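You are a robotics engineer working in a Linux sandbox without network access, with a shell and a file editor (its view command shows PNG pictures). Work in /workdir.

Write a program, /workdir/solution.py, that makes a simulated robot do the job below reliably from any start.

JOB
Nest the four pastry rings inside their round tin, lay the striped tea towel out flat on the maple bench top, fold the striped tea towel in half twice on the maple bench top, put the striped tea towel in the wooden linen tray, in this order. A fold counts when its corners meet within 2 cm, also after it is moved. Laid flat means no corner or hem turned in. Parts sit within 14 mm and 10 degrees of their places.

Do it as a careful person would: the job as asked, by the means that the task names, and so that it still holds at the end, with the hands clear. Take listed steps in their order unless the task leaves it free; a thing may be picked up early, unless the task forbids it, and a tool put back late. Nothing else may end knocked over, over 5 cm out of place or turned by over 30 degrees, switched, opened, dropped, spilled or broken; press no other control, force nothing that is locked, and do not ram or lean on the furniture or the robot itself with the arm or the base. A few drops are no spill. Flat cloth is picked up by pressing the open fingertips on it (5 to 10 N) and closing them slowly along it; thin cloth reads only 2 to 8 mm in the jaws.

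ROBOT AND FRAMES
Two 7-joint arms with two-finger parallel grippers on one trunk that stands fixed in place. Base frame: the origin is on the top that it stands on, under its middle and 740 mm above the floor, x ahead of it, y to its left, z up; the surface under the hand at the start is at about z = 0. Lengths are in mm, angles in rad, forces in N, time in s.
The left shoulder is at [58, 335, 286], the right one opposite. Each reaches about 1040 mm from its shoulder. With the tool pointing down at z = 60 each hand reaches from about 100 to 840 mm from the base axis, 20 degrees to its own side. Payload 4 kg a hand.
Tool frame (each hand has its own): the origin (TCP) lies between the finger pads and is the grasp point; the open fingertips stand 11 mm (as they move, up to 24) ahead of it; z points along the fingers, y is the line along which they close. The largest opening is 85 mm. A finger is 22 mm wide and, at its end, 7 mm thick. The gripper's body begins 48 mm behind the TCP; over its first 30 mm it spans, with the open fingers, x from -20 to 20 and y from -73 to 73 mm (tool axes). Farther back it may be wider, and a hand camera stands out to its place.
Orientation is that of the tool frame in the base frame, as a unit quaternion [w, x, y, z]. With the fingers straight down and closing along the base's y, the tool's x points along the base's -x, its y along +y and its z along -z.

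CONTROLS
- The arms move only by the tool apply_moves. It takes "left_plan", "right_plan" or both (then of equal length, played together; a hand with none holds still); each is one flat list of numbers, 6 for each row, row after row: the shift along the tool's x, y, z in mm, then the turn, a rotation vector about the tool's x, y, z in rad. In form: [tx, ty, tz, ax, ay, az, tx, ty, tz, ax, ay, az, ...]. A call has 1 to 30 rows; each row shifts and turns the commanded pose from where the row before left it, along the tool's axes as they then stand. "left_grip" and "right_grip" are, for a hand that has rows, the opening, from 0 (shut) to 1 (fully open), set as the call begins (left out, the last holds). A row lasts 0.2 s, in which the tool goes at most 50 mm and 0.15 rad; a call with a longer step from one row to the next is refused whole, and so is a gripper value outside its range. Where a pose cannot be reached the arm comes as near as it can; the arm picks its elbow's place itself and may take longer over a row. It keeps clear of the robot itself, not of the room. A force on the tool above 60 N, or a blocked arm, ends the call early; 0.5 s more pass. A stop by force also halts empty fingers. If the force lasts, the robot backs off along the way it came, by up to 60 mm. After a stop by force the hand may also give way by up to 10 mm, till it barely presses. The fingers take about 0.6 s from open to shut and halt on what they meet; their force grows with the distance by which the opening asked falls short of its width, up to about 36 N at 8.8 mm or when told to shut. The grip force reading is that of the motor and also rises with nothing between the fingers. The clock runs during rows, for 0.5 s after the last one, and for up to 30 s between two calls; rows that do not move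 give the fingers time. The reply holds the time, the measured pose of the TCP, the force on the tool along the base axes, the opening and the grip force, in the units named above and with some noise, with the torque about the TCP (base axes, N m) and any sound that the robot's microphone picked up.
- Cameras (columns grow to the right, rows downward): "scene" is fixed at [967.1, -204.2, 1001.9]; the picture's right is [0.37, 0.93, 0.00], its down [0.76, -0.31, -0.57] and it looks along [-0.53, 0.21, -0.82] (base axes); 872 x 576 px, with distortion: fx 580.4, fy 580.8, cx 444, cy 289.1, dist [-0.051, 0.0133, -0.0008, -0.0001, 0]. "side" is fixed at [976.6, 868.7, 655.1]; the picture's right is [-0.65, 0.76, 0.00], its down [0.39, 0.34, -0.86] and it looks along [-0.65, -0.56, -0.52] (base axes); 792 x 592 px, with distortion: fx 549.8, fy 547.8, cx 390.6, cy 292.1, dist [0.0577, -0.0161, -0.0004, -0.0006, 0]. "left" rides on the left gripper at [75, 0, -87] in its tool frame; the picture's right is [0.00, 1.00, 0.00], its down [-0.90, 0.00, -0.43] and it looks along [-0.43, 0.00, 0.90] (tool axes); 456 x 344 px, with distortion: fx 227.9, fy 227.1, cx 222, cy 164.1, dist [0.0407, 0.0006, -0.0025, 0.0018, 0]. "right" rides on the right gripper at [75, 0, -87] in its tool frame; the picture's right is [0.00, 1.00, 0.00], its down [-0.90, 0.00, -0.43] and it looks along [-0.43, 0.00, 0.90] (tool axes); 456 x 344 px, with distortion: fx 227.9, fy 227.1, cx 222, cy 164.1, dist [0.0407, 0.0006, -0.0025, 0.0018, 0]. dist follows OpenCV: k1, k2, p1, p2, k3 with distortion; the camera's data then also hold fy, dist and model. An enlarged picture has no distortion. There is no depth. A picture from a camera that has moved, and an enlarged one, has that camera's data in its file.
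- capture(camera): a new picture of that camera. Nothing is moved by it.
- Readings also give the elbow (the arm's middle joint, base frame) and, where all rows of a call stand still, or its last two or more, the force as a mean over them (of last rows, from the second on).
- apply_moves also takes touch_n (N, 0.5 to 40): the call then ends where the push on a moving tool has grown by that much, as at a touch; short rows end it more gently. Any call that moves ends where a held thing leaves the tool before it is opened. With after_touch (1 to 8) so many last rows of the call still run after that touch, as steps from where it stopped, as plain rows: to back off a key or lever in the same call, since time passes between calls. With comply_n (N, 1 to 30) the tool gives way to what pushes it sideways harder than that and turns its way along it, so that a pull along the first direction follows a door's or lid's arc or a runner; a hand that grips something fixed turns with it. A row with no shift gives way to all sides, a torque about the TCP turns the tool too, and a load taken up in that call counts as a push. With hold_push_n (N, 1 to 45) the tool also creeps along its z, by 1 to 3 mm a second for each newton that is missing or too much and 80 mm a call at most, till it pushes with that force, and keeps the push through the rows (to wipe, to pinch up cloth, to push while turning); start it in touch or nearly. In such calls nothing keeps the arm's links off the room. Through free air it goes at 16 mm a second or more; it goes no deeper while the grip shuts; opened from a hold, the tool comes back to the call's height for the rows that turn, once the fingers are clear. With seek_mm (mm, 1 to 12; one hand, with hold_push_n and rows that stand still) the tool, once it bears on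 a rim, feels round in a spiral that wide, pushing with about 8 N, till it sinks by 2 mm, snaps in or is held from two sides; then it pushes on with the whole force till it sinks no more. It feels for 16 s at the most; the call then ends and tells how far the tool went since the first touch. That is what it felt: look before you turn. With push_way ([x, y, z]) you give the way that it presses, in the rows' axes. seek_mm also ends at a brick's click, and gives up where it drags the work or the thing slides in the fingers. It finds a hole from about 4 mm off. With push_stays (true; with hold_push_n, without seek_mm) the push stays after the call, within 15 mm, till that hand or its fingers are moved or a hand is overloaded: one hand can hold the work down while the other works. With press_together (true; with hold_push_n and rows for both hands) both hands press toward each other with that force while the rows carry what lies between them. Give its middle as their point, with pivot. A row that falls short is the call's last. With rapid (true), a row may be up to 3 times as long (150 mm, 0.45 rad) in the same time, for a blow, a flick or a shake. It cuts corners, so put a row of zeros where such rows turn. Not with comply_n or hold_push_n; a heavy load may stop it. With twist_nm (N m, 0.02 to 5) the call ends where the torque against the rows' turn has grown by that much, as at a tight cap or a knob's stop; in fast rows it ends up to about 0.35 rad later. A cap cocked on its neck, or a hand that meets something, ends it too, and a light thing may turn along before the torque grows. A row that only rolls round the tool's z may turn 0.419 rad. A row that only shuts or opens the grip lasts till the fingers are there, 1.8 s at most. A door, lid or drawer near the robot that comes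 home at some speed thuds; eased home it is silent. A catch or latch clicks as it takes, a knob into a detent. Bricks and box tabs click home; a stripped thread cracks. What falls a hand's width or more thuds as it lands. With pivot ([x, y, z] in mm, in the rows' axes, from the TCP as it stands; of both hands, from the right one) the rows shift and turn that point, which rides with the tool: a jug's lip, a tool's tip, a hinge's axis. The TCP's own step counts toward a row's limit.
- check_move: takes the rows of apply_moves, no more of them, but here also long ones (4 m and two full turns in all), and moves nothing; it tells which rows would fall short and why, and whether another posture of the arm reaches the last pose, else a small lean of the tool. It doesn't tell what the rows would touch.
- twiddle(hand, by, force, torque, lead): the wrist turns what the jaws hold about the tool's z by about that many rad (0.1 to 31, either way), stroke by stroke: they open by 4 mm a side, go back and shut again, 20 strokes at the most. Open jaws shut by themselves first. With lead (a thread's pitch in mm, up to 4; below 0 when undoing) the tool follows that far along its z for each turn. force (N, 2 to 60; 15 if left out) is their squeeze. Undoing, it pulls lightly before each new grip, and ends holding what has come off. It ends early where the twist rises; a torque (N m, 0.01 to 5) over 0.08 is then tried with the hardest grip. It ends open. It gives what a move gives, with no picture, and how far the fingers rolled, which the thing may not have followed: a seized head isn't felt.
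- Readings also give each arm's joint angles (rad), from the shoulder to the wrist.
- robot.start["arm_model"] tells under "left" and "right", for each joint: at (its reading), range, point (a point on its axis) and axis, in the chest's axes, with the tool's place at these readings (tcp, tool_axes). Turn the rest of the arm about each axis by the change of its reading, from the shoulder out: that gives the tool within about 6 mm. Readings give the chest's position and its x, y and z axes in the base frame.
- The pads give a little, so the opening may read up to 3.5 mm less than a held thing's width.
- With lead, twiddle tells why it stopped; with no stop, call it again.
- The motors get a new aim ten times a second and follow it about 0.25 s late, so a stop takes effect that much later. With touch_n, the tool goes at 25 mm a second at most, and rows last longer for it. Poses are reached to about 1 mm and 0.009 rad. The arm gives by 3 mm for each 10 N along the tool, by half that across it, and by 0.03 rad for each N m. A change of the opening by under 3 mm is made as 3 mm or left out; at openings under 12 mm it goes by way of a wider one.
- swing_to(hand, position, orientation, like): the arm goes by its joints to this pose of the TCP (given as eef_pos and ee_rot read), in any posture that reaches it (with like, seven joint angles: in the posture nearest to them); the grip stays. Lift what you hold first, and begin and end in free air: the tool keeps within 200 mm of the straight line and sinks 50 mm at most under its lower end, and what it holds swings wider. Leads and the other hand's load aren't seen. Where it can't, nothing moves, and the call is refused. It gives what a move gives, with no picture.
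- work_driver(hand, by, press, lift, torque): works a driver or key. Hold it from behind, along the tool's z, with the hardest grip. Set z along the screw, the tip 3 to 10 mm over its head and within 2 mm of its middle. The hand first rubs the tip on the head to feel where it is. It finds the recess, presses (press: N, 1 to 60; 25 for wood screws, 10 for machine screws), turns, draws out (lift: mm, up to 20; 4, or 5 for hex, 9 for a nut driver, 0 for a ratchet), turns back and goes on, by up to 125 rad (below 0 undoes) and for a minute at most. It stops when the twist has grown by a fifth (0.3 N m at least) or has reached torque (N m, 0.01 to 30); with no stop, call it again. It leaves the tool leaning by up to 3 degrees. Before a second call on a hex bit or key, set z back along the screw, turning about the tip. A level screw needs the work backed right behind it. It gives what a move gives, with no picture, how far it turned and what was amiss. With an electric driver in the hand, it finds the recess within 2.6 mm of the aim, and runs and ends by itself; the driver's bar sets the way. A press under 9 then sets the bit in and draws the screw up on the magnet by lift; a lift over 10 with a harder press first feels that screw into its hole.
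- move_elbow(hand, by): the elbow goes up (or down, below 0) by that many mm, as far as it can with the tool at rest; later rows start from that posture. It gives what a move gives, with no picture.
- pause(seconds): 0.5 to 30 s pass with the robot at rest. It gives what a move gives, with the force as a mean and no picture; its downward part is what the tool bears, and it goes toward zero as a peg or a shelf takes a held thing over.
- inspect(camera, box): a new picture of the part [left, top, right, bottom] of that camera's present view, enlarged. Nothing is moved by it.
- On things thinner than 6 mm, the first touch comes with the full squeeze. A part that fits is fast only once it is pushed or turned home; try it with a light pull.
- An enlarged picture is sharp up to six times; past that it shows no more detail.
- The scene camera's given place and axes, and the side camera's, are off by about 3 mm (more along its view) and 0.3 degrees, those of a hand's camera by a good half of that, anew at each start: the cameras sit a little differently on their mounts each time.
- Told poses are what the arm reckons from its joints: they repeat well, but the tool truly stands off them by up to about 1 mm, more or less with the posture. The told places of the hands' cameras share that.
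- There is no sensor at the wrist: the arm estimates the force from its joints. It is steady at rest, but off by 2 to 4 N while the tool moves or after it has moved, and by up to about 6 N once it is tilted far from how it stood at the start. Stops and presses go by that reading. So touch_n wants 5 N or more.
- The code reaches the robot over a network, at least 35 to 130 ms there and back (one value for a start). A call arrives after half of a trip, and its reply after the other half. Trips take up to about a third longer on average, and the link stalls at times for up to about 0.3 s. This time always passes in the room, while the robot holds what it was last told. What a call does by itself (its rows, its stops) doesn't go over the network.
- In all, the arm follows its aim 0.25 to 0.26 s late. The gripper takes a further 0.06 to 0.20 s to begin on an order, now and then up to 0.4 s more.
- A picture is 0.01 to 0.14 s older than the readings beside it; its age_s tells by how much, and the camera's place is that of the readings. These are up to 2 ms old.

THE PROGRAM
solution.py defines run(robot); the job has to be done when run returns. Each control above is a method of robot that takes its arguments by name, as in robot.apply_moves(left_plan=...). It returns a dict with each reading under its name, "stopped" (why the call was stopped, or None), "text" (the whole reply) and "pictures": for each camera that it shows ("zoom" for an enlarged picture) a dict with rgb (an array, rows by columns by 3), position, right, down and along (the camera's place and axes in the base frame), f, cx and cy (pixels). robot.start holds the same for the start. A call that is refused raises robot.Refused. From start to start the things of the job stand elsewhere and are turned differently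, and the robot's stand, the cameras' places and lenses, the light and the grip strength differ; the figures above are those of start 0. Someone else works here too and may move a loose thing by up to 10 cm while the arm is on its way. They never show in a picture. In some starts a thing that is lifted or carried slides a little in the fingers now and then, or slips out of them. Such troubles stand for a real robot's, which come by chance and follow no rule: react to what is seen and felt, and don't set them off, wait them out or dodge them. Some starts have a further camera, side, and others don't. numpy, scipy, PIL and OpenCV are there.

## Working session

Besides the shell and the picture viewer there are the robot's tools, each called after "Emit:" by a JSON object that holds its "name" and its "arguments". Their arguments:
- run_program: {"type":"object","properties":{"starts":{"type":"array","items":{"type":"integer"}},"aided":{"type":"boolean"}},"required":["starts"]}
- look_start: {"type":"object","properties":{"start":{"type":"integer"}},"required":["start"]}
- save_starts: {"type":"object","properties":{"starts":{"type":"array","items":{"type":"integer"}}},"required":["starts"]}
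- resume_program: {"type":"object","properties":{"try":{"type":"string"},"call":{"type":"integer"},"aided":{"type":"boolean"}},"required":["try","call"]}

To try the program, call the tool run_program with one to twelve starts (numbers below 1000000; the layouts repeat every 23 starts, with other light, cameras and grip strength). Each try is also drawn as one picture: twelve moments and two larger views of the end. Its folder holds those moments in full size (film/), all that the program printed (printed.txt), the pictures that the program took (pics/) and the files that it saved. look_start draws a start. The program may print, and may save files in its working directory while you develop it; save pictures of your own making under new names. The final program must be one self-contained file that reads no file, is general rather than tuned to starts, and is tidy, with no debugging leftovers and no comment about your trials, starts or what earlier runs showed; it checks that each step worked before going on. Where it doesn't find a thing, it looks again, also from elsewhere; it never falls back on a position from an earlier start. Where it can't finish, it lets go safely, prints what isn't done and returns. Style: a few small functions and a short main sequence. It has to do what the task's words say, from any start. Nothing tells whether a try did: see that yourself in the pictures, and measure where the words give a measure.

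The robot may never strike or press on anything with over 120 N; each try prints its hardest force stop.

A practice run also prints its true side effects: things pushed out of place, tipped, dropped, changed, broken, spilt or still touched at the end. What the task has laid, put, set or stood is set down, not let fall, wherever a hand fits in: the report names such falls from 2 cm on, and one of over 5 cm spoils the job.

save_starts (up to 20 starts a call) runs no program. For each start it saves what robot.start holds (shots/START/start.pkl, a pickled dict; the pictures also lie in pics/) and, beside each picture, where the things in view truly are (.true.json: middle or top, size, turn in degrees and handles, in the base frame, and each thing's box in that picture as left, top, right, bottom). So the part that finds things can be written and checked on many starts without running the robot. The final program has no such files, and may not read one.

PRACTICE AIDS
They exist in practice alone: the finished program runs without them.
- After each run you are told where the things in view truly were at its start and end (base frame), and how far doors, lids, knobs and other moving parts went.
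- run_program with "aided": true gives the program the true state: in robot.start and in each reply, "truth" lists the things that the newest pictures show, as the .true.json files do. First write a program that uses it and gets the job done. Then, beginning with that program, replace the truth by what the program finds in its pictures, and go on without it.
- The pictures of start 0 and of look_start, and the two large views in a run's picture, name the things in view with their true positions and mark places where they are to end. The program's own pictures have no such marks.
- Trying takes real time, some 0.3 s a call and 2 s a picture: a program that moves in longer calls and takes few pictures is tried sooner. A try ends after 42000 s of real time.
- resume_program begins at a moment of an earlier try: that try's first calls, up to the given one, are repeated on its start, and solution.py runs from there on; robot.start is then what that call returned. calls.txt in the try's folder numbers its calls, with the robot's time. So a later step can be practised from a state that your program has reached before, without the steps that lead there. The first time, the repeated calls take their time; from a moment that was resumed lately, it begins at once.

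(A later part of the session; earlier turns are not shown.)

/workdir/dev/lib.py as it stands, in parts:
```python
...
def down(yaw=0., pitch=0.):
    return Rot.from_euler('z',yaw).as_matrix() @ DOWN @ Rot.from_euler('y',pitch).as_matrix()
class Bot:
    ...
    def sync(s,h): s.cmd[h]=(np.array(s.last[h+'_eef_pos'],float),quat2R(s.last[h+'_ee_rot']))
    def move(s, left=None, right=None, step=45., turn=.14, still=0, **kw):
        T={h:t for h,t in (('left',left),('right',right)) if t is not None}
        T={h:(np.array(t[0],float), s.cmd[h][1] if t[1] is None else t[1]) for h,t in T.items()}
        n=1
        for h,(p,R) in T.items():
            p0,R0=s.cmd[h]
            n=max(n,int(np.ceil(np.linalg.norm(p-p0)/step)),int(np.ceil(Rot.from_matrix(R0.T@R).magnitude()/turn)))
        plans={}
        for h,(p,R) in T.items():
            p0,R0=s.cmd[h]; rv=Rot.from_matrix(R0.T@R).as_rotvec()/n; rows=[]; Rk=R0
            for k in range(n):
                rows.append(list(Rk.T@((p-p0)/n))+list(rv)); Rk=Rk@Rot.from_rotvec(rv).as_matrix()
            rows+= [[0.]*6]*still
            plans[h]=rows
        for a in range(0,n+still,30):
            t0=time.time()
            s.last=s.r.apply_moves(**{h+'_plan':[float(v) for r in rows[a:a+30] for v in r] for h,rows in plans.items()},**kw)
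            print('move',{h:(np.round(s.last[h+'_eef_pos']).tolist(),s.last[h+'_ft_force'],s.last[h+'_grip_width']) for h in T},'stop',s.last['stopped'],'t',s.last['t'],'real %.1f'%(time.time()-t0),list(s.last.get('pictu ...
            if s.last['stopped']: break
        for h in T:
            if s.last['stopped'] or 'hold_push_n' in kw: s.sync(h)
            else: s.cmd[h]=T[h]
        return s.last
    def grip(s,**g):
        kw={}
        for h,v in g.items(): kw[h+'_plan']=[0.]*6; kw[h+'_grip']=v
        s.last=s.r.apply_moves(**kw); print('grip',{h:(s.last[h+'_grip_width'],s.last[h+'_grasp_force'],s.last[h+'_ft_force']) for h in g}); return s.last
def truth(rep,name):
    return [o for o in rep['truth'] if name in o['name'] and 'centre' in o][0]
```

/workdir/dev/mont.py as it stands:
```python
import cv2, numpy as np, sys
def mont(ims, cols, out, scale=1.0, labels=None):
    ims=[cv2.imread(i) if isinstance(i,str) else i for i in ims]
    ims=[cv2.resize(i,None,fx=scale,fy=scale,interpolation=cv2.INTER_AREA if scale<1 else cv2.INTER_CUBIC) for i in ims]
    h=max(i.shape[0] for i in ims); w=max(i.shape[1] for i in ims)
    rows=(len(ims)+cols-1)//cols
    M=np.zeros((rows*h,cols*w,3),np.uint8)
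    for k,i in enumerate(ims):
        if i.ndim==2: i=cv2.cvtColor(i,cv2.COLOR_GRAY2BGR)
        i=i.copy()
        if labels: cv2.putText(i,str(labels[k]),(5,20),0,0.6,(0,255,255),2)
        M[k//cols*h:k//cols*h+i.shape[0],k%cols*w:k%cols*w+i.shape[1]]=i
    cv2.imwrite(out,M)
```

View /workdir/v/a.jpg

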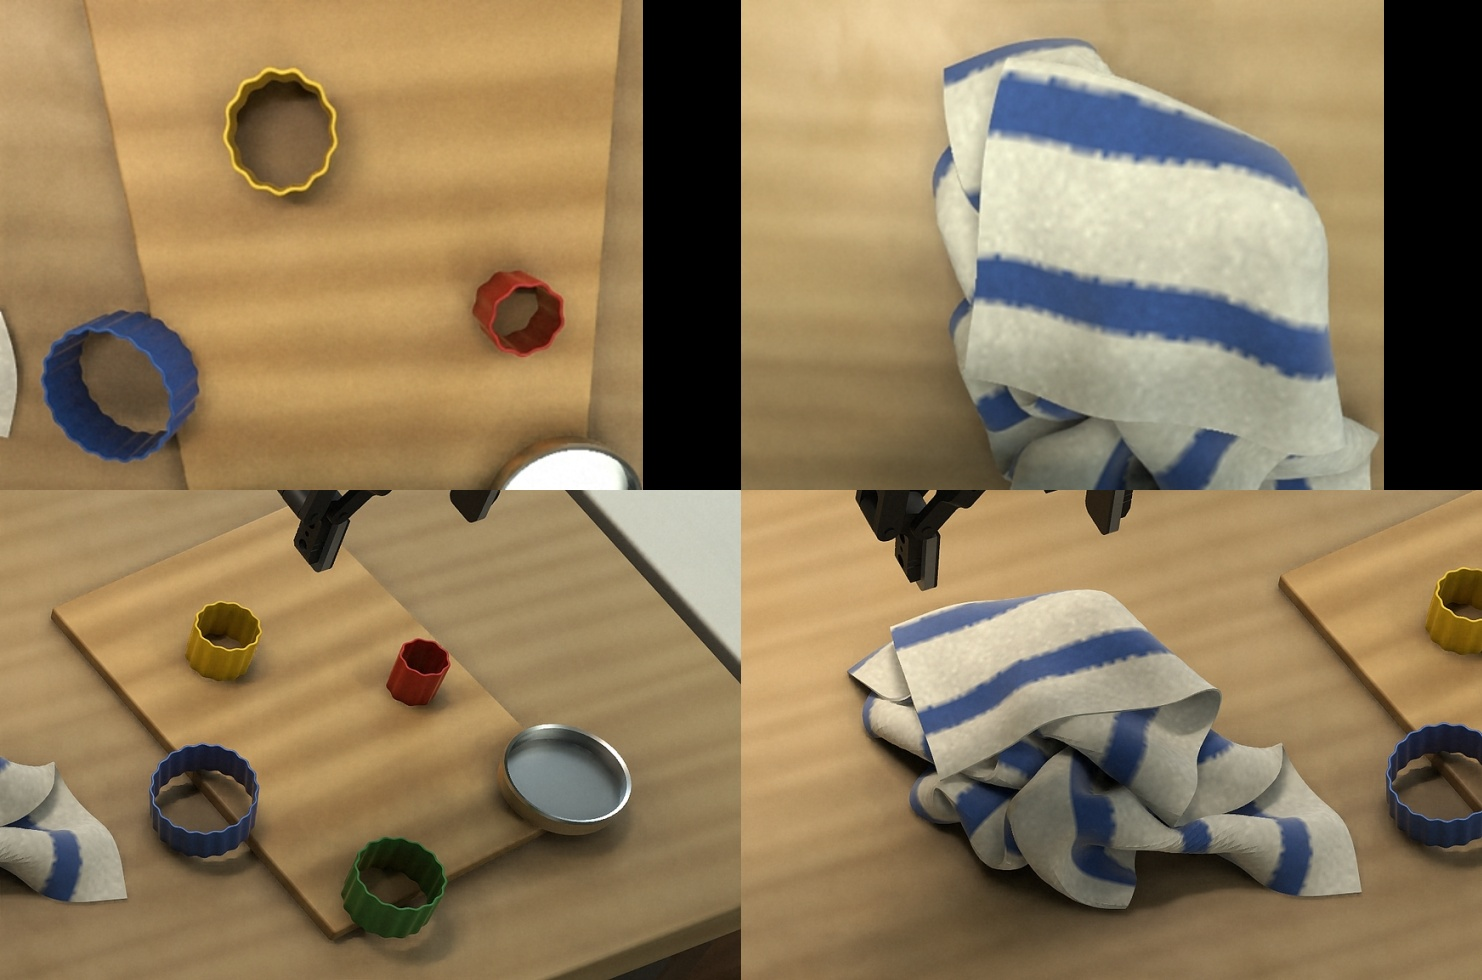

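```bash
cd /workdir; cat >> dev/lib.py <<'E'
def corners(b):
    r=b.r.capture(camera='scene'); t=truth(r,'towel'); print('CORNERS',t['own_corners'],t.get('lies_open'),t.get('top_z'),{k:v for k,v in t.items() if k not in('own_corners','corners','box','name','lies_open','top_z')}); return np.array(t['own_corners'])
def pinch(b,hs,force=7):
    cur={h:b.cmd[h] for h in hs}
    b.move(**cur,still=4,hold_push_n=force)
    b.move(**{h:b.cmd[h] for h in hs},still=6,hold_push_n=force,**{h+'_grip':0. for h in hs})
E
cat > dev/e2.py <<'E'
def run(robot):
    b=Bot(robot)
    c=np.array(truth(robot.start,'towel')['own_corners'])
    cen=np.array(truth(robot.start,'towel')['centre'])
    d=cen-c[3]; d[2]=0; d/=np.linalg.norm(d)
    p=c[3]+d*25
    yaw=np.arctan2(d[1],d[0])+np.pi   # x of tool along d
    print(yaw)
    b.move(left=([p[0],p[1],60],down(yaw)),left_grip=0.45)
    b.move(left=([p[0],p[1],24],None))
    robot.inspect(camera='left',box=[114,100,342,272])
    pinch(b,['left'])
    robot.inspect(camera='left',box=[114,100,342,272])
    b.move(left=([p[0],p[1],100],None))
    corners(b)
    b.move(left=([420,120,600],None),right=([350,-300,300],None))
    corners(b); robot.capture(camera='side')
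E
cat dev/lib.py dev/e2.py > solution.py
```

```text
(no output)
```

Emit:
{"name": "run_program", "arguments": {"starts": [8], "aided": true}}

```text
start 8: the program ran to its end; ended at 10 s after 11 calls; force stops 0; side effects: none; picture: runs/004_start8/film.png
truly, at the start (base frame, mm): shallow round tin middle [485.0, 473.0, 17.0], turned 69.0 degrees; red pastry ring middle [501.0, 308.0, 24.0], turned -30.0 degrees; yellow pastry ring middle [375.0, 402.0, 24.0], turned 131.0 degrees; green pastry ring middle [385.0, 486.0, 24.0], turned -119.0 degrees; blue pastry ring middle [388.0, 255.0, 14.0], turned -47.0 degrees; striped tea towel middle [367.0, -15.0, 21.0], its own corners [[367.0, 25.0, 1.0], [285.0, -114.0, 1.0], [394.0, -82.0, 23.0], [488.0, 111.0, 2.0]], 20% lying open; maple bench top top [182.0, 30.0, 0.0], turned 90.0 degrees; wooden linen tray top [335.0, -351.0, 6.0], turned 80.0 degrees; long drying board middle [402.0, 400.0, 5.0], turned 90.0 degrees
truly, at the end (base frame, mm): shallow round tin middle [485.0, 473.0, 17.0], turned 69.0 degrees; red pastry ring middle [501.0, 308.0, 24.0], turned -30.0 degrees; yellow pastry ring middle [375.0, 402.0, 24.0], turned 131.0 degrees; green pastry ring middle [385.0, 486.0, 24.0], turned -119.0 degrees; blue pastry ring middle [388.0, 255.0, 14.0], turned -47.0 degrees; striped tea towel middle [367.0, -15.0, 21.0], its own corners [[367.0, 25.0, 1.0], [285.0, -114.0, 1.0], [394.0, -82.0, 23.0], [488.0, 111.0, 2.0]], 20% lying open; maple bench top top [182.0, 30.0, 0.0], turned 90.0 degrees; wooden linen tray top [335.0, -351.0, 6.0], turned 80.0 degrees; wooden linen tray middle [335.0, -351.0, 15.0], turned 80.0 degrees
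0.8056383140392382
move {'left': ([452.0, 226.0, 122.0], [1.1, 1.7, 0.4], 38.0)} stop None t 2.6 real 5.3 []
move {'left': ([451.0, 227.0, 122.0], [0.7, 1.0, 0.6], 38.0)} stop None t 3.3 real 1.4 []
move {'left': ([451.0, 227.0, 113.0], [0.7, 0.0, 0.9], 38.0)} stop None t 4.9 real 2.9 []
move {'left': ([451.0, 227.0, 113.0], [0.6, 0.5, 1.0], 0.0)} stop stopped in row 3 (left hand): the arm was blocked (arm near the other arm); the commanded pose is now the measured one t 6.3 real 3.1 []
move {'left': ([451.0, 227.0, 113.0], [0.7, 0.5, 1.0], 0.0)} stop None t 7.1 real 1.8 []
CORNERS [[367.0, 25.0, 1.0], [285.0, -114.0, 1.0], [394.0, -82.0, 23.0], [488.0, 111.0, 2.0]] 0.2 67.0 {'centre': [367.0, -15.0, 21.0]}
move {'left': ([419.0, 245.0, 429.0], [1.0, 1.4, -0.2], 0.0), 'right': ([357.0, -190.0, 301.0], [-1.8, 1.0, 1.4], 85.2)} stop None t 9.5 real 6.2 []
CORNERS [[367.0, 25.0, 1.0], [285.0, -114.0, 1.0], [394.0, -82.0, 23.0], [488.0, 111.0, 2.0]] 0.2 67.0 {'centre': [367.0, -15.0, 21.0]}
```

```bash
cd /workdir; python3 - <<'E'
s=open('dev/lib.py').read()
s=s.replace("""            else: s.cmd[h]=T[h]
""","""            else:
                s.cmd[h]=T[h]
                if np.linalg.norm(T[h][0]-s.last[h+'_eef_pos'])>6: print('  SHORT',h,T[h][0],[l for l in s.last['text'].split('\\n') if not l.startswith(('left_','right_','chest','t:'))])
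""")
open('dev/lib.py','w').write(s)
E
cat > dev/e2.py <<'E'
def run(robot):
    b=Bot(robot)
    c=np.array(truth(robot.start,'towel')['own_corners'])
    cen=np.array(truth(robot.start,'towel')['centre'])
    d=cen-c[3]; d[2]=0; d/=np.linalg.norm(d)
    p=c[3]+d*25
    yaw=np.arctan2(d[1],d[0])+np.pi-np.pi/2
    b.move(right=([350,-300,300],None),left=([p[0],p[1]+200,150],down(yaw)),left_grip=0.45)
    b.move(left=([p[0],p[1],60],down(yaw)))
    b.move(left=([p[0],p[1],24],None))
    robot.inspect(camera='left',box=[114,100,342,272])
    pinch(b,['left'])
    robot.inspect(camera='left',box=[114,100,342,272])
    b.move(left=([p[0],p[1],100],None))
    corners(b)
    b.move(left=([420,120,600],None))
    corners(b); robot.capture(camera='side')
E
cat dev/lib.py dev/e2.py > solution.py
```

```text
(no output)
```

Emit:
{"name": "run_program", "arguments": {"starts": [8], "aided": true}}

```text
start 8: the program ran to its end; ended at 19 s after 12 calls; force stops 0; side effects: striped towel is still touched; picture: runs/005_start8/film.png
truly, at the start (base frame, mm): shallow round tin middle [485.0, 473.0, 17.0], turned 69.0 degrees; red pastry ring middle [501.0, 308.0, 24.0], turned -30.0 degrees; yellow pastry ring middle [375.0, 402.0, 24.0], turned 131.0 degrees; green pastry ring middle [385.0, 486.0, 24.0], turned -119.0 degrees; blue pastry ring middle [388.0, 255.0, 14.0], turned -47.0 degrees; striped tea towel middle [367.0, -15.0, 21.0], its own corners [[367.0, 25.0, 1.0], [285.0, -114.0, 1.0], [394.0, -82.0, 23.0], [488.0, 111.0, 2.0]], 20% lying open; maple bench top top [182.0, 30.0, 0.0], turned 90.0 degrees; wooden linen tray top [335.0, -351.0, 6.0], turned 80.0 degrees; long drying board middle [402.0, 400.0, 5.0], turned 90.0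 degrees
truly, at the end (base frame, mm): shallow round tin middle [485.0, 473.0, 17.0], turned 69.0 degrees; red pastry ring middle [501.0, 308.0, 24.0], turned -30.0 degrees; yellow pastry ring middle [375.0, 402.0, 24.0], turned 131.0 degrees; green pastry ring middle [385.0, 486.0, 24.0], turned -119.0 degrees; blue pastry ring middle [388.0, 255.0, 14.0], turned -47.0 degrees; striped tea towel middle [428.0, 119.0, 227.0], its own corners [[490.0, 127.0, 224.0], [418.0, 177.0, 1.0], [444.0, 68.0, 68.0], [436.0, 126.0, 490.0]], 11% lying open; maple bench top top [182.0, 30.0, 0.0], turned 90.0 degrees; wooden linen tray top [335.0, -351.0, 6.0], turned 80.0 degrees; wooden linen tray middle [335.0, -351.0, 15.0], turned 80.0 degrees
truly, parts that move: cream bakery box right back ear turns from 90 (shut) to 0 (open) degrees: 0 at the start, 0 to 0 on the way, 0 at the end; cream bakery box right lid wing turns from 90 (shut) to 0 (open) degrees: 0 at the start, 0 to 0 on the way, 0 at the end; cream bakery box right side turns from 90 (shut) to 0 (open) degrees: 0 at the start, 0 to 0 on the way, 0 at the end; cream bakery box back wall turns from 90 (shut) to 0 (open) degrees: -0 at the start, -0 to -0 on the way, -0 at the end; cream bakery box lid turns from 90 (shut) to 0 (open) degrees: 0 at the start, 0 to 0 on the way, 0 at the end; cream bakery box right front ear turns from 90 (shut) to 0 (open) degrees: -0 at the start, -0 to -0 on the way, -0 at the end
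move {'left': ([470.0, 294.0, 150.0], [0.7, 1.3, 0.7], 38.0), 'right': ([351.0, -300.0, 300.0], [-2.7, 0.5, 0.7], 85.2)} stop None t 3.0 real 5.7 []
move {'left': ([471.0, 93.0, 59.0], [0.5, 0.9, -0.2], 38.0)} stop None t 4.6 real 3.3 []
move {'left': ([471.0, 93.0, 24.0], [0.6, 2.2, 0.5], 38.0)} stop None t 6.1 real 6.4 []
move {'left': ([471.0, 93.0, 24.0], [0.0, 2.9, 6.7], 38.0)} stop None t 7.7 real 14.4 []
move {'left': ([472.0, 92.0, 25.0], [0.9, 1.1, 6.7], 2.4)} stop None t 14.4 real 70.3 []
move {'left': ([469.0, 94.0, 96.0], [0.7, 0.9, -0.1], 2.4)} stop None t 15.4 real 10.3 []
CORNERS [[367.0, 25.0, 1.0], [285.0, -114.0, 1.0], [395.0, -81.0, 23.0], [477.0, 105.0, 68.0]] 0.21 86.0 {'centre': [370.0, -12.0, 26.0]}
move {'left': ([428.0, 116.0, 518.0], [0.4, 0.7, -1.1], 2.4)} stop None t 18.8 real 29.6 []
  SHORT left [420. 120. 600.] ['left hand out of reach, approached as far as the arm can: row 11 (row 11: joint 6 at its end (1 is at the shoulder); short by 37.0 mm and 0.0 rad)', "left joints allow a turn about the tool's z of: [5.934, -0.175]"]
CORNERS [[494.0, 129.0, 225.0], [418.0, 177.0, 1.0], [439.0, 64.0, 68.0], [436.0, 126.0, 490.0]] 0.11 508.0 {'centre': [425.0, 119.0, 227.0]}
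```

```bash
cd /workdir/dev; ls ../runs/005_start8/pics | grep png; python3 -c "
from mont import *
import glob
d='../runs/005_start8/pics/'
f=[x for x in sorted(glob.glob(d+'*.png')) if '000_' not in x]
mont([f[0],f[1],f[3],f[4]],2,'../v/a.jpg',0.85)
"
```

```text
000_left.png
000_right.png
000_scene.png
000_side.png
005_zoom.png
009_zoom.png
011_scene.png
013_scene.png
014_side.png
```

View /workdir/v/a.jpg

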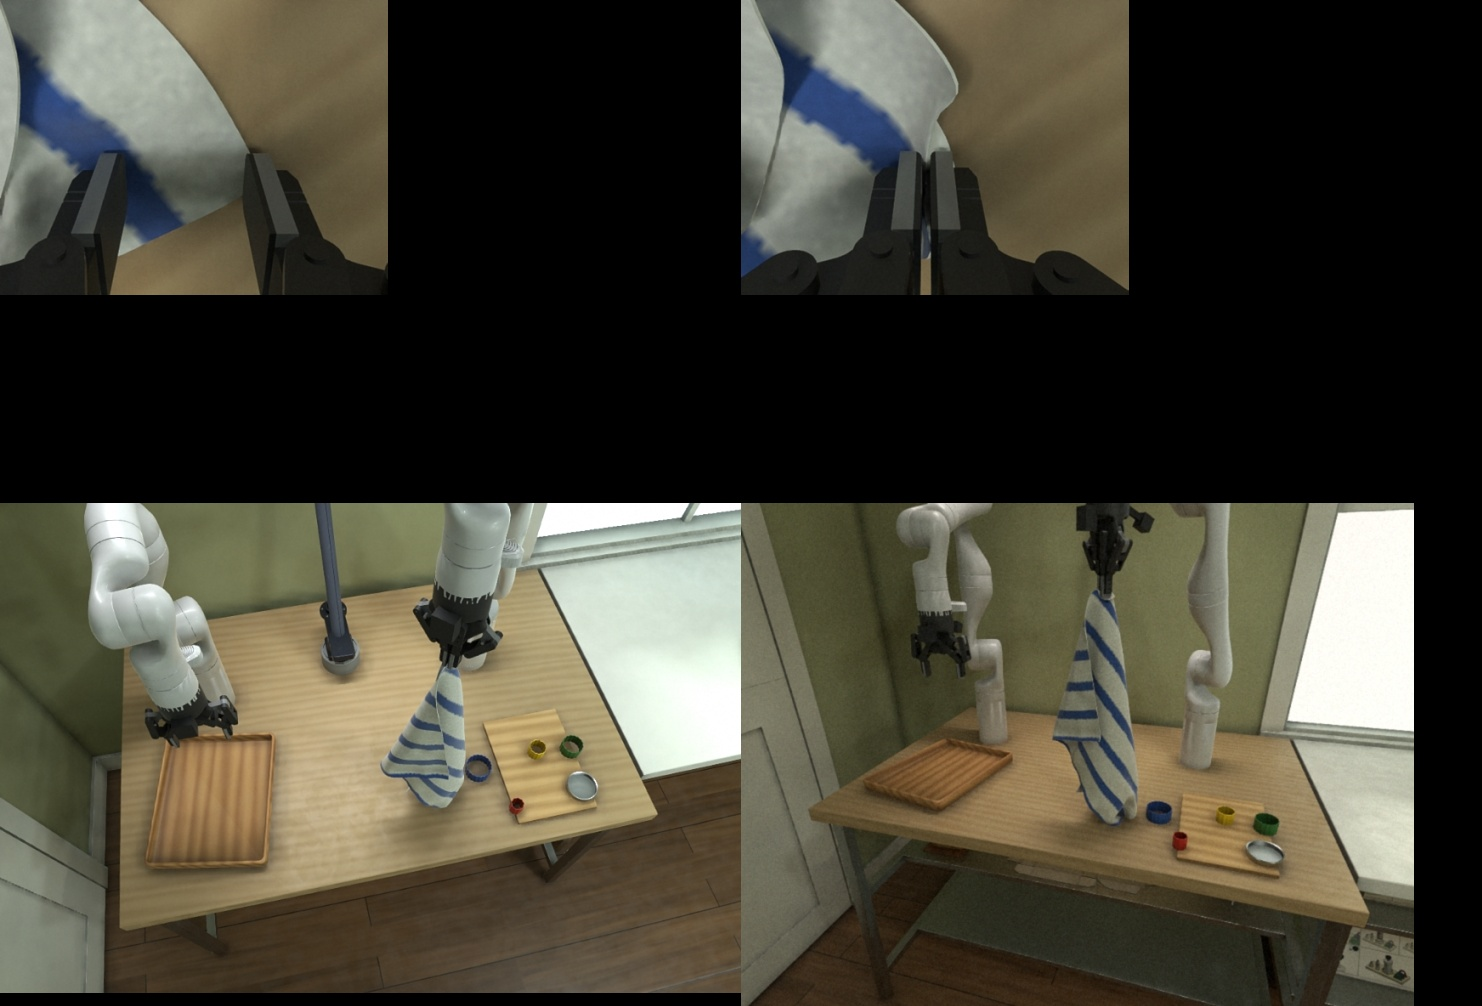

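```bash
cd /workdir; cat >> dev/lib.py <<'E'
def qpinch(b,hs,force=7):
    b.move(**{h:b.cmd[h] for h in hs},still=3,hold_push_n=force)
    for h in hs: b.sync(h)
    for g in (0.3,0.16,0): b.grip(**{h:g for h in hs})
E
cat > dev/e3.py <<'E'
def run(robot):
    t00=time.time()
    b=Bot(robot)
    c=np.array(truth(robot.start,'towel')['own_corners'])
    cen=np.array(truth(robot.start,'towel')['centre'])
    d=cen-c[3]; d[2]=0; d/=np.linalg.norm(d)
    p=c[3]+d*22
    yaw=np.arctan2(d[1],d[0])+np.pi-np.pi/2
    b.move(right=([300,-300,300],None),left=([p[0],p[1]+150,150],down(yaw)),left_grip=0.45)
    b.move(left=([p[0],p[1],60],down(yaw)))
    b.move(left=([p[0],p[1],24],None))
    qpinch(b,['left'])
    b.move(left=([p[0],p[1],100],None))
    y=cen[1]
    R=Rot.from_euler('y',-0.7).as_matrix()@down(yaw)
    b.move(left=([430,y,600],R),right=([430,y-330,330],Rot.from_euler('x',1.1).as_matrix()@down(-np.pi/2)),still=3)
    corners(b); robot.capture(camera='side'); robot.capture(camera='right')
    corners(b)
    print('real',time.time()-t00, t00%10000)
E
cat dev/lib.py dev/e3.py > solution.py
```

```text
(no output)
```

Emit:
{"name": "run_program", "arguments": {"starts": [3,7,9,11,15,21], "aided": true}}

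```text
start 3: the program ran to its end; ended at 24 s after 13 calls; force stops 0; side effects: striped towel is still touched; picture: runs/006_start3/film.png
truly, at the start (base frame, mm): shallow round tin middle [533.0, 329.0, 17.0], turned 106.0 degrees; red pastry ring middle [485.0, 396.0, 24.0], turned -169.0 degrees; yellow pastry ring middle [331.0, 336.0, 24.0], turned -83.0 degrees; green pastry ring middle [509.0, 477.0, 24.0], turned 119.0 degrees; blue pastry ring middle [433.0, 296.0, 22.0], turned -126.0 degrees; striped tea towel middle [380.0, 98.0, 22.0], its own corners [[372.0, 127.0, 1.0], [280.0, 16.0, 1.0], [387.0, 29.0, 32.0], [499.0, 230.0, 2.0]], 21% lying open; maple bench top top [182.0, 30.0, 0.0], turned 90.0 degrees; wooden linen tray top [332.0, -360.0, 6.0], turned 77.0 degrees; long drying board middle [419.0, 397.0, 5.0], turned 97.0 degrees
truly, at the end (base frame, mm): shallow round tin middle [533.0, 329.0, 17.0], turned 106.0 degrees; red pastry ring middle [485.0, 396.0, 24.0], turned -169.0 degrees; yellow pastry ring middle [331.0, 336.0, 24.0], turned -83.0 degrees; green pastry ring middle [509.0, 477.0, 24.0], turned 119.0 degrees; blue pastry ring middle [433.0, 296.0, 22.0], turned -126.0 degrees; striped tea towel middle [454.0, 92.0, 310.0], its own corners [[507.0, 111.0, 310.0], [498.0, 76.0, 44.0], [377.0, 67.0, 145.0], [459.0, 108.0, 574.0]], 12% lying open; maple bench top top [182.0, 30.0, 0.0], turned 90.0 degrees; wooden linen tray top [332.0, -360.0, 6.0], turned 77.0 degrees; wooden linen tray middle [332.0, -360.0, 15.0], turned 77.0 degrees
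truly, parts that move: cream bakery box right lid wing turns from 90 (shut) to 0 (open) degrees: 0 at the start, 0 to 0 on the way, 0 at the end; cream bakery box right back ear turns from 90 (shut) to 0 (open) degrees: 0 at the start, 0 to 0 on the way, 0 at the end; cream bakery box lid flap turns from 90 (shut) to 0 (open) degrees: 0 at the start, 0 to 0 on the way, 0 at the end; cream bakery box lid turns from 90 (shut) to 0 (open) degrees: 0 at the start, 0 to 0 on the way, 0 at the end; small pan clasp turns from 0 (shut) to 90 (open) degrees: 90 at the start, 90 to 90 on the way, 90 at the end; cream bakery box right side turns from 90 (shut) to 0 (open) degrees: 0 at the start, 0 to 0 on the way, 0 at the end
move {'left': ([484.0, 365.0, 150.0], [0.1, -1.3, -0.1], 38.4), 'right': ([301.0, -298.0, 300.0], [0.0, 0.1, -1.0], 85.2)} stop None t 2.9 real 6.4 []
move {'left': ([484.0, 215.0, 60.0], [-0.8, -0.6, -0.8], 38.4)} stop None t 4.3 real 3.1 []
move {'left': ([484.0, 214.0, 24.0], [-0.1, 1.0, 2.3], 38.4)} stop None t 5.8 real 10.0 []
move {'left': ([485.0, 214.0, 24.0], [-1.2, 1.6, 6.8], 38.4)} stop None t 7.2 real 9.6 []
grip {'left': (25.9, 0.7, [0.1, 1.1, 7.0])}
grip {'left': (13.2, 0.8, [0.0, 0.5, 8.2])}
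grip {'left': (2.4, 10.0, [0.6, -1.3, 9.4])}
move {'left': ([485.0, 213.0, 98.0], [0.6, -0.6, 0.3], 2.4)} stop None t 16.7 real 10.8 []
move {'left': ([429.0, 97.0, 597.0], [0.6, 0.7, -1.9], 2.4), 'right': ([430.0, -231.0, 330.0], [-1.0, -0.9, 2.2], 85.2)} stop None t 23.4 real 61.7 []
CORNERS [[502.0, 82.0, 305.0], [484.0, 75.0, 42.0], [382.0, 60.0, 146.0], [459.0, 108.0, 574.0]] 0.12 590.0 {'centre': [446.0, 88.0, 310.0]}
CORNERS [[506.0, 109.0, 309.0], [497.0, 75.0, 44.0], [376.0, 66.0, 145.0], [459.0, 108.0, 574.0]] 0.11 590.0 {'centre': [453.0, 92.0, 310.0]}
real 178.43045830726624 7299.808474779129

start 7: the program ran to its end; ended at 22 s after 13 calls; force stops 0; side effects: striped towel is still touched; picture: runs/006_start7/film.png
truly, at the start (base frame, mm): shallow round tin middle [503.0, 343.0, 17.0], turned 96.0 degrees; red pastry ring middle [461.0, 523.0, 15.0], turned -1.0 degrees; yellow pastry ring middle [435.0, 196.0, 14.0], turned -126.0 degrees; green pastry ring middle [376.0, 483.0, 24.0], turned -85.0 degrees; blue pastry ring middle [379.0, 396.0, 24.0], turned -111.0 degrees; striped tea towel middle [338.0, -10.0, 24.0], its own corners [[323.0, 20.0, 1.0], [244.0, -87.0, 1.0], [351.0, -76.0, 23.0], [467.0, 91.0, 1.0]], 19% lying open; maple bench top top [182.0, 30.0, 0.0], turned 90.0 degrees; wooden linen tray top [329.0, -374.0, 6.0], turned 71.0 degrees; long drying board middle [402.0, 400.0, 5.0], turned 90.0 degrees
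truly, at the end (base frame, mm): shallow round tin middle [503.0, 343.0, 17.0], turned 96.0 degrees; red pastry ring middle [461.0, 523.0, 15.0], turned -1.0 degrees; yellow pastry ring middle [435.0, 196.0, 14.0], turned -126.0 degrees; green pastry ring middle [376.0, 483.0, 24.0], turned -85.0 degrees; blue pastry ring middle [379.0, 396.0, 24.0], turned -111.0 degrees; striped tea towel middle [441.0, -6.0, 313.0], its own corners [[466.0, 37.0, 321.0], [455.0, -1.0, 41.0], [416.0, -48.0, 155.0], [453.0, -9.0, 575.0]], 12% lying open; maple bench top top [182.0, 30.0, 0.0], turned 90.0 degrees; wooden linen tray top [329.0, -374.0, 6.0], turned 71.0 degrees; wooden linen tray middle [329.0, -374.0, 15.0], turned 71.0 degrees
move {'left': ([449.0, 229.0, 151.0], [1.4, 1.0, 0.7], 38.4), 'right': ([301.0, -300.0, 300.0], [-1.0, 0.2, -1.5], 85.3)} stop None t 2.9 real 7.4 []
move {'left': ([449.0, 78.0, 60.0], [0.9, 1.0, 0.7], 38.4)} stop None t 4.3 real 3.2 []
move {'left': ([449.0, 78.0, 24.0], [0.9, 2.2, 1.1], 38.9)} stop None t 5.8 real 10.7 []
move {'left': ([450.0, 77.0, 24.0], [1.0, 2.6, 7.4], 38.9)} stop None t 7.2 real 10.7 []
grip {'left': (25.2, 1.7, [-0.4, -0.4, 10.8])}
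grip {'left': (13.2, 2.5, [-0.1, -0.5, 10.6])}
grip {'left': (3.1, 6.9, [1.0, 0.3, 10.0])}
move {'left': ([450.0, 78.0, 97.0], [0.5, 1.8, 0.1], 2.7)} stop None t 16.4 real 10.2 []
move {'left': ([431.0, -11.0, 597.0], [-1.2, 2.3, 0.8], 2.7), 'right': ([430.0, -340.0, 330.0], [-1.8, 1.3, -1.8], 85.3)} stop None t 21.2 real 42.3 []
CORNERS [[478.0, 23.0, 318.0], [449.0, -1.0, 41.0], [423.0, -46.0, 155.0], [453.0, -9.0, 576.0]] 0.12 592.0 {'centre': [440.0, -10.0, 313.0]}
CORNERS [[467.0, 36.0, 320.0], [454.0, -2.0, 41.0], [417.0, -48.0, 155.0], [453.0, -9.0, 575.0]] 0.12 592.0 {'centre': [440.0, -7.0, 313.0]}
real 149.92025876045227 7298.711507558823

start 9: the program ran to its end; ended at 23 s after 13 calls; force stops 0; side effects: striped towel is still touched; picture: runs/006_start9/film.png
truly, at the start (base frame, mm): shallow round tin middle [503.0, 492.0, 17.0], turned 26.0 degrees; red pastry ring middle [524.0, 357.0, 24.0], turned -87.0 degrees; yellow pastry ring middle [398.0, 257.0, 14.0], turned -42.0 degrees; green pastry ring middle [308.0, 472.0, 24.0], turned -19.0 degrees; blue pastry ring middle [450.0, 366.0, 24.0], turned 142.0 degrees; striped tea towel middle [406.0, 64.0, 21.0], its own corners [[397.0, 95.0, 1.0], [304.0, -20.0, 1.0], [418.0, -6.0, 26.0], [551.0, 177.0, 2.0]], 21% lying open; maple bench top top [182.0, 30.0, 0.0], turned 90.0 degrees; wooden linen tray top [328.0, -384.0, 6.0], turned 76.0 degrees; long drying board middle [398.0, 395.0, 5.0], turned 100.0 degrees
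truly, at the end (base frame, mm): shallow round tin middle [503.0, 492.0, 17.0], turned 26.0 degrees; red pastry ring middle [524.0, 357.0, 24.0], turned -87.0 degrees; yellow pastry ring middle [398.0, 257.0, 14.0], turned -42.0 degrees; green pastry ring middle [308.0, 472.0, 24.0], turned -19.0 degrees; blue pastry ring middle [450.0, 366.0, 24.0], turned 142.0 degrees; striped tea towel middle [452.0, 64.0, 309.0], its own corners [[509.0, 67.0, 316.0], [471.0, 77.0, 39.0], [405.0, 26.0, 141.0], [457.0, 81.0, 573.0]], 12% lying open; maple bench top top [182.0, 30.0, 0.0], turned 90.0 degrees; wooden linen tray top [328.0, -384.0, 6.0], turned 76.0 degrees; wooden linen tray middle [328.0, -384.0, 15.0], turned 76.0 degrees
truly, parts that move: cream bakery box right lid wing turns from 90 (shut) to 0 (open) degrees: 0 at the start, 0 to 0 on the way, 0 at the end; cream bakery box right back ear turns from 90 (shut) to 0 (open) degrees: 0 at the start, 0 to 0 on the way, 0 at the end; cream bakery box right side turns from 90 (shut) to 0 (open) degrees: 0 at the start, 0 to 0 on the way, 0 at the end
move {'left': ([533.0, 315.0, 150.0], [0.0, -0.5, -0.1], 38.4), 'right': ([301.0, -299.0, 299.0], [-0.2, 0.9, 2.0], 85.1)} stop None t 3.4 real 6.5 []
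move {'left': ([534.0, 164.0, 60.0], [0.0, -0.6, 0.7], 38.4)} stop None t 4.8 real 2.8 []
move {'left': ([534.0, 163.0, 24.0], [-1.0, -1.0, 0.6], 38.4)} stop None t 6.4 real 10.2 []
move {'left': ([534.0, 163.0, 24.0], [-2.2, 0.0, 7.7], 38.7)} stop None t 7.8 real 12.5 []
grip {'left': (24.3, 2.1, [-1.4, -1.3, 8.0])}
grip {'left': (13.1, 1.7, [-0.2, -0.7, 9.1])}
grip {'left': (4.5, 6.0, [-1.4, -0.5, 10.2])}
move {'left': ([533.0, 163.0, 97.0], [-0.8, -0.3, 0.3], 1.9)} stop None t 17.4 real 14.8 []
move {'left': ([429.0, 64.0, 596.0], [-1.6, 0.1, 0.7], 1.9), 'right': ([430.0, -265.0, 330.0], [-2.6, -3.3, 0.7], 85.1)} stop None t 22.6 real 49.7 []
CORNERS [[504.0, 75.0, 317.0], [474.0, 63.0, 39.0], [399.0, 32.0, 141.0], [457.0, 81.0, 573.0]] 0.12 588.0 {'centre': [448.0, 64.0, 308.0]}
CORNERS [[509.0, 69.0, 316.0], [472.0, 78.0, 39.0], [405.0, 29.0, 141.0], [457.0, 81.0, 573.0]] 0.12 588.0 {'centre': [453.0, 64.0, 309.0]}
real 175.78664326667786 7297.762067556381

start 11: the program ran to its end; ended at 23 s after 13 calls; force stops 0; side effects: striped towel is still touched; picture: runs/006_start11/film.png
truly, at the start (base frame, mm): shallow round tin middle [510.0, 376.0, 17.0], turned -44.0 degrees; red pastry ring middle [448.0, 524.0, 15.0], turned 176.0 degrees; yellow pastry ring middle [351.0, 255.0, 14.0], turned -152.0 degrees; green pastry ring middle [312.0, 448.0, 24.0], turned -90.0 degrees; blue pastry ring middle [451.0, 211.0, 14.0], turned -89.0 degrees; striped tea towel middle [380.0, -18.0, 21.0], its own corners [[374.0, 23.0, 5.0], [291.0, -113.0, 1.0], [405.0, -75.0, 18.0], [507.0, 107.0, 2.0]], 19% lying open; maple bench top top [182.0, 30.0, 0.0], turned 90.0 degrees; wooden linen tray top [331.0, -372.0, 6.0], turned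 79.0 degrees; long drying board middle [402.0, 400.0, 5.0], turned 90.0 degrees
truly, at the end (base frame, mm): shallow round tin middle [510.0, 376.0, 17.0], turned -44.0 degrees; red pastry ring middle [448.0, 524.0, 15.0], turned 176.0 degrees; yellow pastry ring middle [351.0, 255.0, 14.0], turned -152.0 degrees; green pastry ring middle [312.0, 448.0, 24.0], turned -90.0 degrees; blue pastry ring middle [451.0, 211.0, 14.0], turned -89.0 degrees; striped tea towel middle [449.0, -14.0, 306.0], its own corners [[469.0, 25.0, 302.0], [438.0, -33.0, 38.0], [386.0, -34.0, 147.0], [457.0, -2.0, 570.0]], 13% lying open; maple bench top top [182.0, 30.0, 0.0], turned 90.0 degrees; wooden linen tray top [331.0, -372.0, 6.0], turned 79.0 degrees; wooden linen tray middle [331.0, -372.0, 15.0], turned 79.0 degrees
move {'left': ([492.0, 242.0, 150.0], [-0.4, 0.2, 0.9], 38.9), 'right': ([301.0, -299.0, 300.0], [-1.3, 1.3, 0.6], 85.3)} stop None t 3.1 real 7.3 []
move {'left': ([491.0, 91.0, 61.0], [0.9, -0.3, 1.4], 38.9)} stop None t 5.3 real 4.2 []
move {'left': ([491.0, 92.0, 25.0], [-0.1, 0.1, -0.3], 38.9)} stop None t 6.2 real 7.0 []
move {'left': ([492.0, 91.0, 24.0], [-2.0, 0.2, 7.3], 38.9)} stop None t 7.6 real 10.0 []
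grip {'left': (24.1, 2.7, [-1.0, -0.7, 8.9])}
grip {'left': (12.5, 2.2, [-1.7, -0.6, 10.5])}
grip {'left': (2.3, 10.3, [-1.5, -1.6, 10.1])}
move {'left': ([491.0, 92.0, 95.0], [0.9, -1.0, 0.2], 2.3)} stop None t 17.7 real 16.4 []
move {'left': ([430.0, -18.0, 595.0], [1.9, -0.4, -1.6], 2.3), 'right': ([429.0, -348.0, 330.0], [-0.4, -1.2, 2.6], 85.3)} stop None t 22.4 real 46.8 []
CORNERS [[472.0, 15.0, 300.0], [428.0, -43.0, 39.0], [375.0, -40.0, 148.0], [457.0, -2.0, 570.0]] 0.13 585.0 {'centre': [443.0, -21.0, 306.0]}
CORNERS [[469.0, 23.0, 302.0], [435.0, -33.0, 38.0], [383.0, -35.0, 147.0], [457.0, -2.0, 570.0]] 0.13 585.0 {'centre': [447.0, -15.0, 306.0]}
real 171.15409898757935 7297.766329526901

start 15: the program ran to its end; ended at 22 s after 13 calls; force stops 0; side effects: striped towel is still touched; picture: runs/006_start15/film.png
truly, at the start (base frame, mm): shallow round tin middle [525.0, 498.0, 16.0], turned 116.0 degrees; red pastry ring middle [397.0, 450.0, 24.0], turned -90.0 degrees; yellow pastry ring middle [332.0, 372.0, 24.0], turned 5.0 degrees; green pastry ring middle [312.0, 448.0, 24.0], turned -90.0 degrees; blue pastry ring middle [338.0, 232.0, 14.0], turned 8.0 degrees; striped tea towel middle [360.0, 0.0, 21.0], its own corners [[359.0, 38.0, 1.0], [265.0, -87.0, 1.0], [388.0, -59.0, 20.0], [489.0, 133.0, 2.0]], 21% lying open; maple bench top top [182.0, 30.0, 0.0], turned 90.0 degrees; wooden linen tray top [348.0, -394.0, 6.0], turned 86.0 degrees; long drying board middle [402.0, 400.0, 5.0], turned 90.0 degrees
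truly, at the end (base frame, mm): shallow round tin middle [525.0, 498.0, 16.0], turned 116.0 degrees; red pastry ring middle [397.0, 450.0, 24.0], turned -90.0 degrees; yellow pastry ring middle [332.0, 372.0, 24.0], turned 5.0 degrees; green pastry ring middle [312.0, 448.0, 24.0], turned -90.0 degrees; blue pastry ring middle [338.0, 232.0, 14.0], turned 8.0 degrees; striped tea towel middle [450.0, -7.0, 310.0], its own corners [[504.0, 9.0, 314.0], [475.0, -11.0, 41.0], [416.0, -37.0, 143.0], [452.0, 5.0, 577.0]], 13% lying open; maple bench top top [182.0, 30.0, 0.0], turned 90.0 degrees; wooden linen tray top [348.0, -394.0, 6.0], turned 86.0 degrees; wooden linen tray middle [348.0, -394.0, 15.0], turned 86.0 degrees
move {'left': ([474.0, 267.0, 150.0], [0.6, 0.0, 1.6], 38.9), 'right': ([301.0, -299.0, 300.0], [-0.6, 0.3, 0.7], 85.1)} stop None t 2.9 real 5.8 []
move {'left': ([474.0, 118.0, 60.0], [-0.3, 0.1, 0.0], 38.9)} stop None t 5.1 real 4.5 []
move {'left': ([474.0, 118.0, 24.0], [0.2, 0.5, 2.4], 38.9)} stop None t 6.6 real 11.3 []
move {'left': ([474.0, 118.0, 24.0], [-1.1, 0.4, 7.8], 39.3)} stop None t 8.0 real 8.7 []
grip {'left': (26.1, 1.1, [-0.7, -1.4, 8.6])}
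grip {'left': (11.9, 1.0, [-1.1, 0.6, 9.1])}
grip {'left': (3.6, 5.5, [-0.6, 0.5, 10.0])}
move {'left': ([473.0, 116.0, 98.0], [-0.9, -1.3, 0.8], 2.6)} stop None t 17.3 real 10.5 []
move {'left': ([430.0, -0.0, 598.0], [0.6, -0.2, -1.4], 2.6), 'right': ([430.0, -330.0, 330.0], [-0.3, 0.4, 0.0], 85.1)} stop None t 22.0 real 40.2 []
CORNERS [[500.0, 15.0, 315.0], [476.0, -5.0, 41.0], [429.0, -33.0, 144.0], [452.0, 5.0, 577.0]] 0.12 598.0 {'centre': [444.0, -6.0, 310.0]}
CORNERS [[503.0, 8.0, 314.0], [475.0, -11.0, 41.0], [418.0, -38.0, 143.0], [452.0, 5.0, 577.0]] 0.12 598.0 {'centre': [449.0, -8.0, 310.0]}
real 156.08407735824585 7297.913596391678

start 21: the program ran to its end; ended at 26 s after 13 calls; force stops 0; side effects: striped towel is still touched; picture: runs/006_start21/film.png
truly, at the start (base frame, mm): shallow round tin middle [458.0, 466.0, 17.0], turned -95.0 degrees; red pastry ring middle [383.0, 442.0, 24.0], turned -87.0 degrees; yellow pastry ring middle [346.0, 192.0, 14.0], turned -30.0 degrees; green pastry ring middle [298.0, 436.0, 24.0], turned -87.0 degrees; blue pastry ring middle [436.0, 282.0, 20.0], turned 126.0 degrees; striped tea towel middle [361.0, 32.0, 25.0], its own corners [[361.0, 60.0, 3.0], [263.0, -42.0, 1.0], [363.0, -25.0, 42.0], [490.0, 148.0, 2.0]], 20% lying open; maple bench top top [182.0, 30.0, 0.0], turned 90.0 degrees; wooden linen tray top [333.0, -361.0, 6.0], turned 78.0 degrees; long drying board middle [390.0, 392.0, 5.0], turned 93.0 degrees
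truly, at the end (base frame, mm): shallow round tin middle [458.0, 466.0, 17.0], turned -95.0 degrees; red pastry ring middle [383.0, 442.0, 24.0], turned -87.0 degrees; yellow pastry ring middle [346.0, 193.0, 14.0], turned -29.0 degrees; green pastry ring middle [298.0, 436.0, 24.0], turned -87.0 degrees; blue pastry ring middle [436.0, 282.0, 20.0], turned 126.0 degrees; striped tea towel middle [452.0, 25.0, 314.0], its own corners [[504.0, 22.0, 317.0], [473.0, 12.0, 46.0], [386.0, 25.0, 141.0], [453.0, 35.0, 573.0]], 13% lying open; maple bench top top [182.0, 30.0, 0.0], turned 90.0 degrees; wooden linen tray top [333.0, -361.0, 6.0], turned 78.0 degrees; wooden linen tray middle [333.0, -361.0, 15.0], turned 78.0 degrees
truly, parts that move: cream bakery box right lid wing turns from 90 (shut) to 0 (open) degrees: 0 at the start, 0 to 0 on the way, 0 at the end; cream bakery box right back ear turns from 90 (shut) to 0 (open) degrees: 0 at the start, 0 to 0 on the way, 0 at the end; cream bakery box right side turns from 90 (shut) to 0 (open) degrees: 0 at the start, 0 to 0 on the way, 0 at the end; cream bakery box lid turns from 90 (shut) to 0 (open) degrees: 0 at the start, 0 to 0 on the way, 0 at the end; cream bakery box back wall turns from 90 (shut) to 0 (open) degrees: -0 at the start, -0 to -0 on the way, -0 at the end; cream bakery box lid flap turns from 90 (shut) to 0 (open) degrees: 0 at the start, 0 to 0 on the way, 0 at the end
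move {'left': ([473.0, 284.0, 150.0], [0.3, 0.9, 0.2], 38.4), 'right': ([301.0, -298.0, 300.0], [-0.9, 0.3, -1.0], 85.2)} stop None t 3.1 real 7.0 []
move {'left': ([473.0, 134.0, 60.0], [0.9, 2.1, 0.9], 38.4)} stop None t 4.5 real 2.7 []
move {'left': ([474.0, 134.0, 24.0], [0.6, -0.8, 3.8], 38.8)} stop None t 5.3 real 5.0 []
move {'left': ([474.0, 134.0, 24.0], [-0.1, 0.4, 6.1], 38.8)} stop None t 6.7 real 11.7 []
grip {'left': (24.5, 0.8, [-0.2, -0.6, 8.9])}
grip {'left': (12.1, 0.2, [0.6, 0.4, 8.8])}
grip {'left': (2.7, 4.6, [-0.3, -0.2, 7.9])}
move {'left': ([473.0, 132.0, 98.0], [1.2, 2.0, -0.1], 2.7)} stop None t 20.8 real 15.9 []
move {'left': ([429.0, 31.0, 597.0], [0.5, 0.0, -0.5], 2.7), 'right': ([430.0, -297.0, 330.0], [-2.0, -0.5, 2.3], 85.2)} stop None t 25.7 real 44.6 []
CORNERS [[503.0, 25.0, 318.0], [465.0, -4.0, 47.0], [383.0, -4.0, 145.0], [453.0, 35.0, 573.0]] 0.12 596.0 {'centre': [448.0, 17.0, 314.0]}
CORNERS [[503.0, 22.0, 317.0], [472.0, 10.0, 46.0], [385.0, 23.0, 142.0], [453.0, 35.0, 573.0]] 0.13 596.0 {'centre': [452.0, 24.0, 314.0]}
real 179.33644366264343 7297.947584867477
```

```bash
cd /workdir/dev; cat > cam.py <<'E'
import json, numpy as np, cv2
def load(path):
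    j=json.load(open(path.replace('.png','.json')))
    p={k:(np.array(v,float) if isinstance(v,list) else v) for k,v in j.items()}
    p['rgb']=cv2.imread(path)[:,:,::-1].copy(); return p
def project(p,X):
    X=np.asarray(X,float)-p['position']
    z=X@p['along']; x=X@p['right']/z; y=X@p['down']/z
    if 'dist' in p:
        k1,k2,p1,p2,k3=p['dist']; r=x*x+y*y; g=1+r*(k1+r*(k2+r*k3))
        x,y=x*g+2*p1*x*y+p2*(r+2*x*x), y*g+p1*(r+2*y*y)+2*p2*x*y
    return np.stack([p['cx']+p['f']*x,p['cy']+p.get('fy',p['f'])*y],-1)
E
python3 - <<'E'
from cam import *; from mont import *; import glob,re
ims=[]
for s in (3,7,9,11,15,21):
    d=f'../runs/006_start{s}/'
    C=np.array(eval(re.findall(r'CORNERS (\[\[.*?\]\])',open(d+'printed.txt').read())[-1]))
    fs=sorted(f for f in glob.glob(d+'pics/*.png') if '000_' not in f)
    for f in fs[1:3]:
        p=load(f); im=p['rgb'][:,:,::-1].copy()
        for k,u in enumerate(project(p,C)):
            cv2.circle(im,tuple(int(v) for v in u),5,(0,0,255),1); cv2.putText(im,str(k),(int(u[0])+6,int(u[1])),0,.5,(0,0,255),1)
        if 'side' in f:
            u=project(p,C.mean(0)); x=int(np.clip(u[0]-150,0,im.shape[1]-300)); im=im[:500,x:x+300]
        else: im=cv2.resize(im,None,fx=1.45,fy=1.45)[:,150:500]
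        ims.append(im)
mont(ims,6,'../v/a.jpg',0.9)
E
```

```text
(no output)
```

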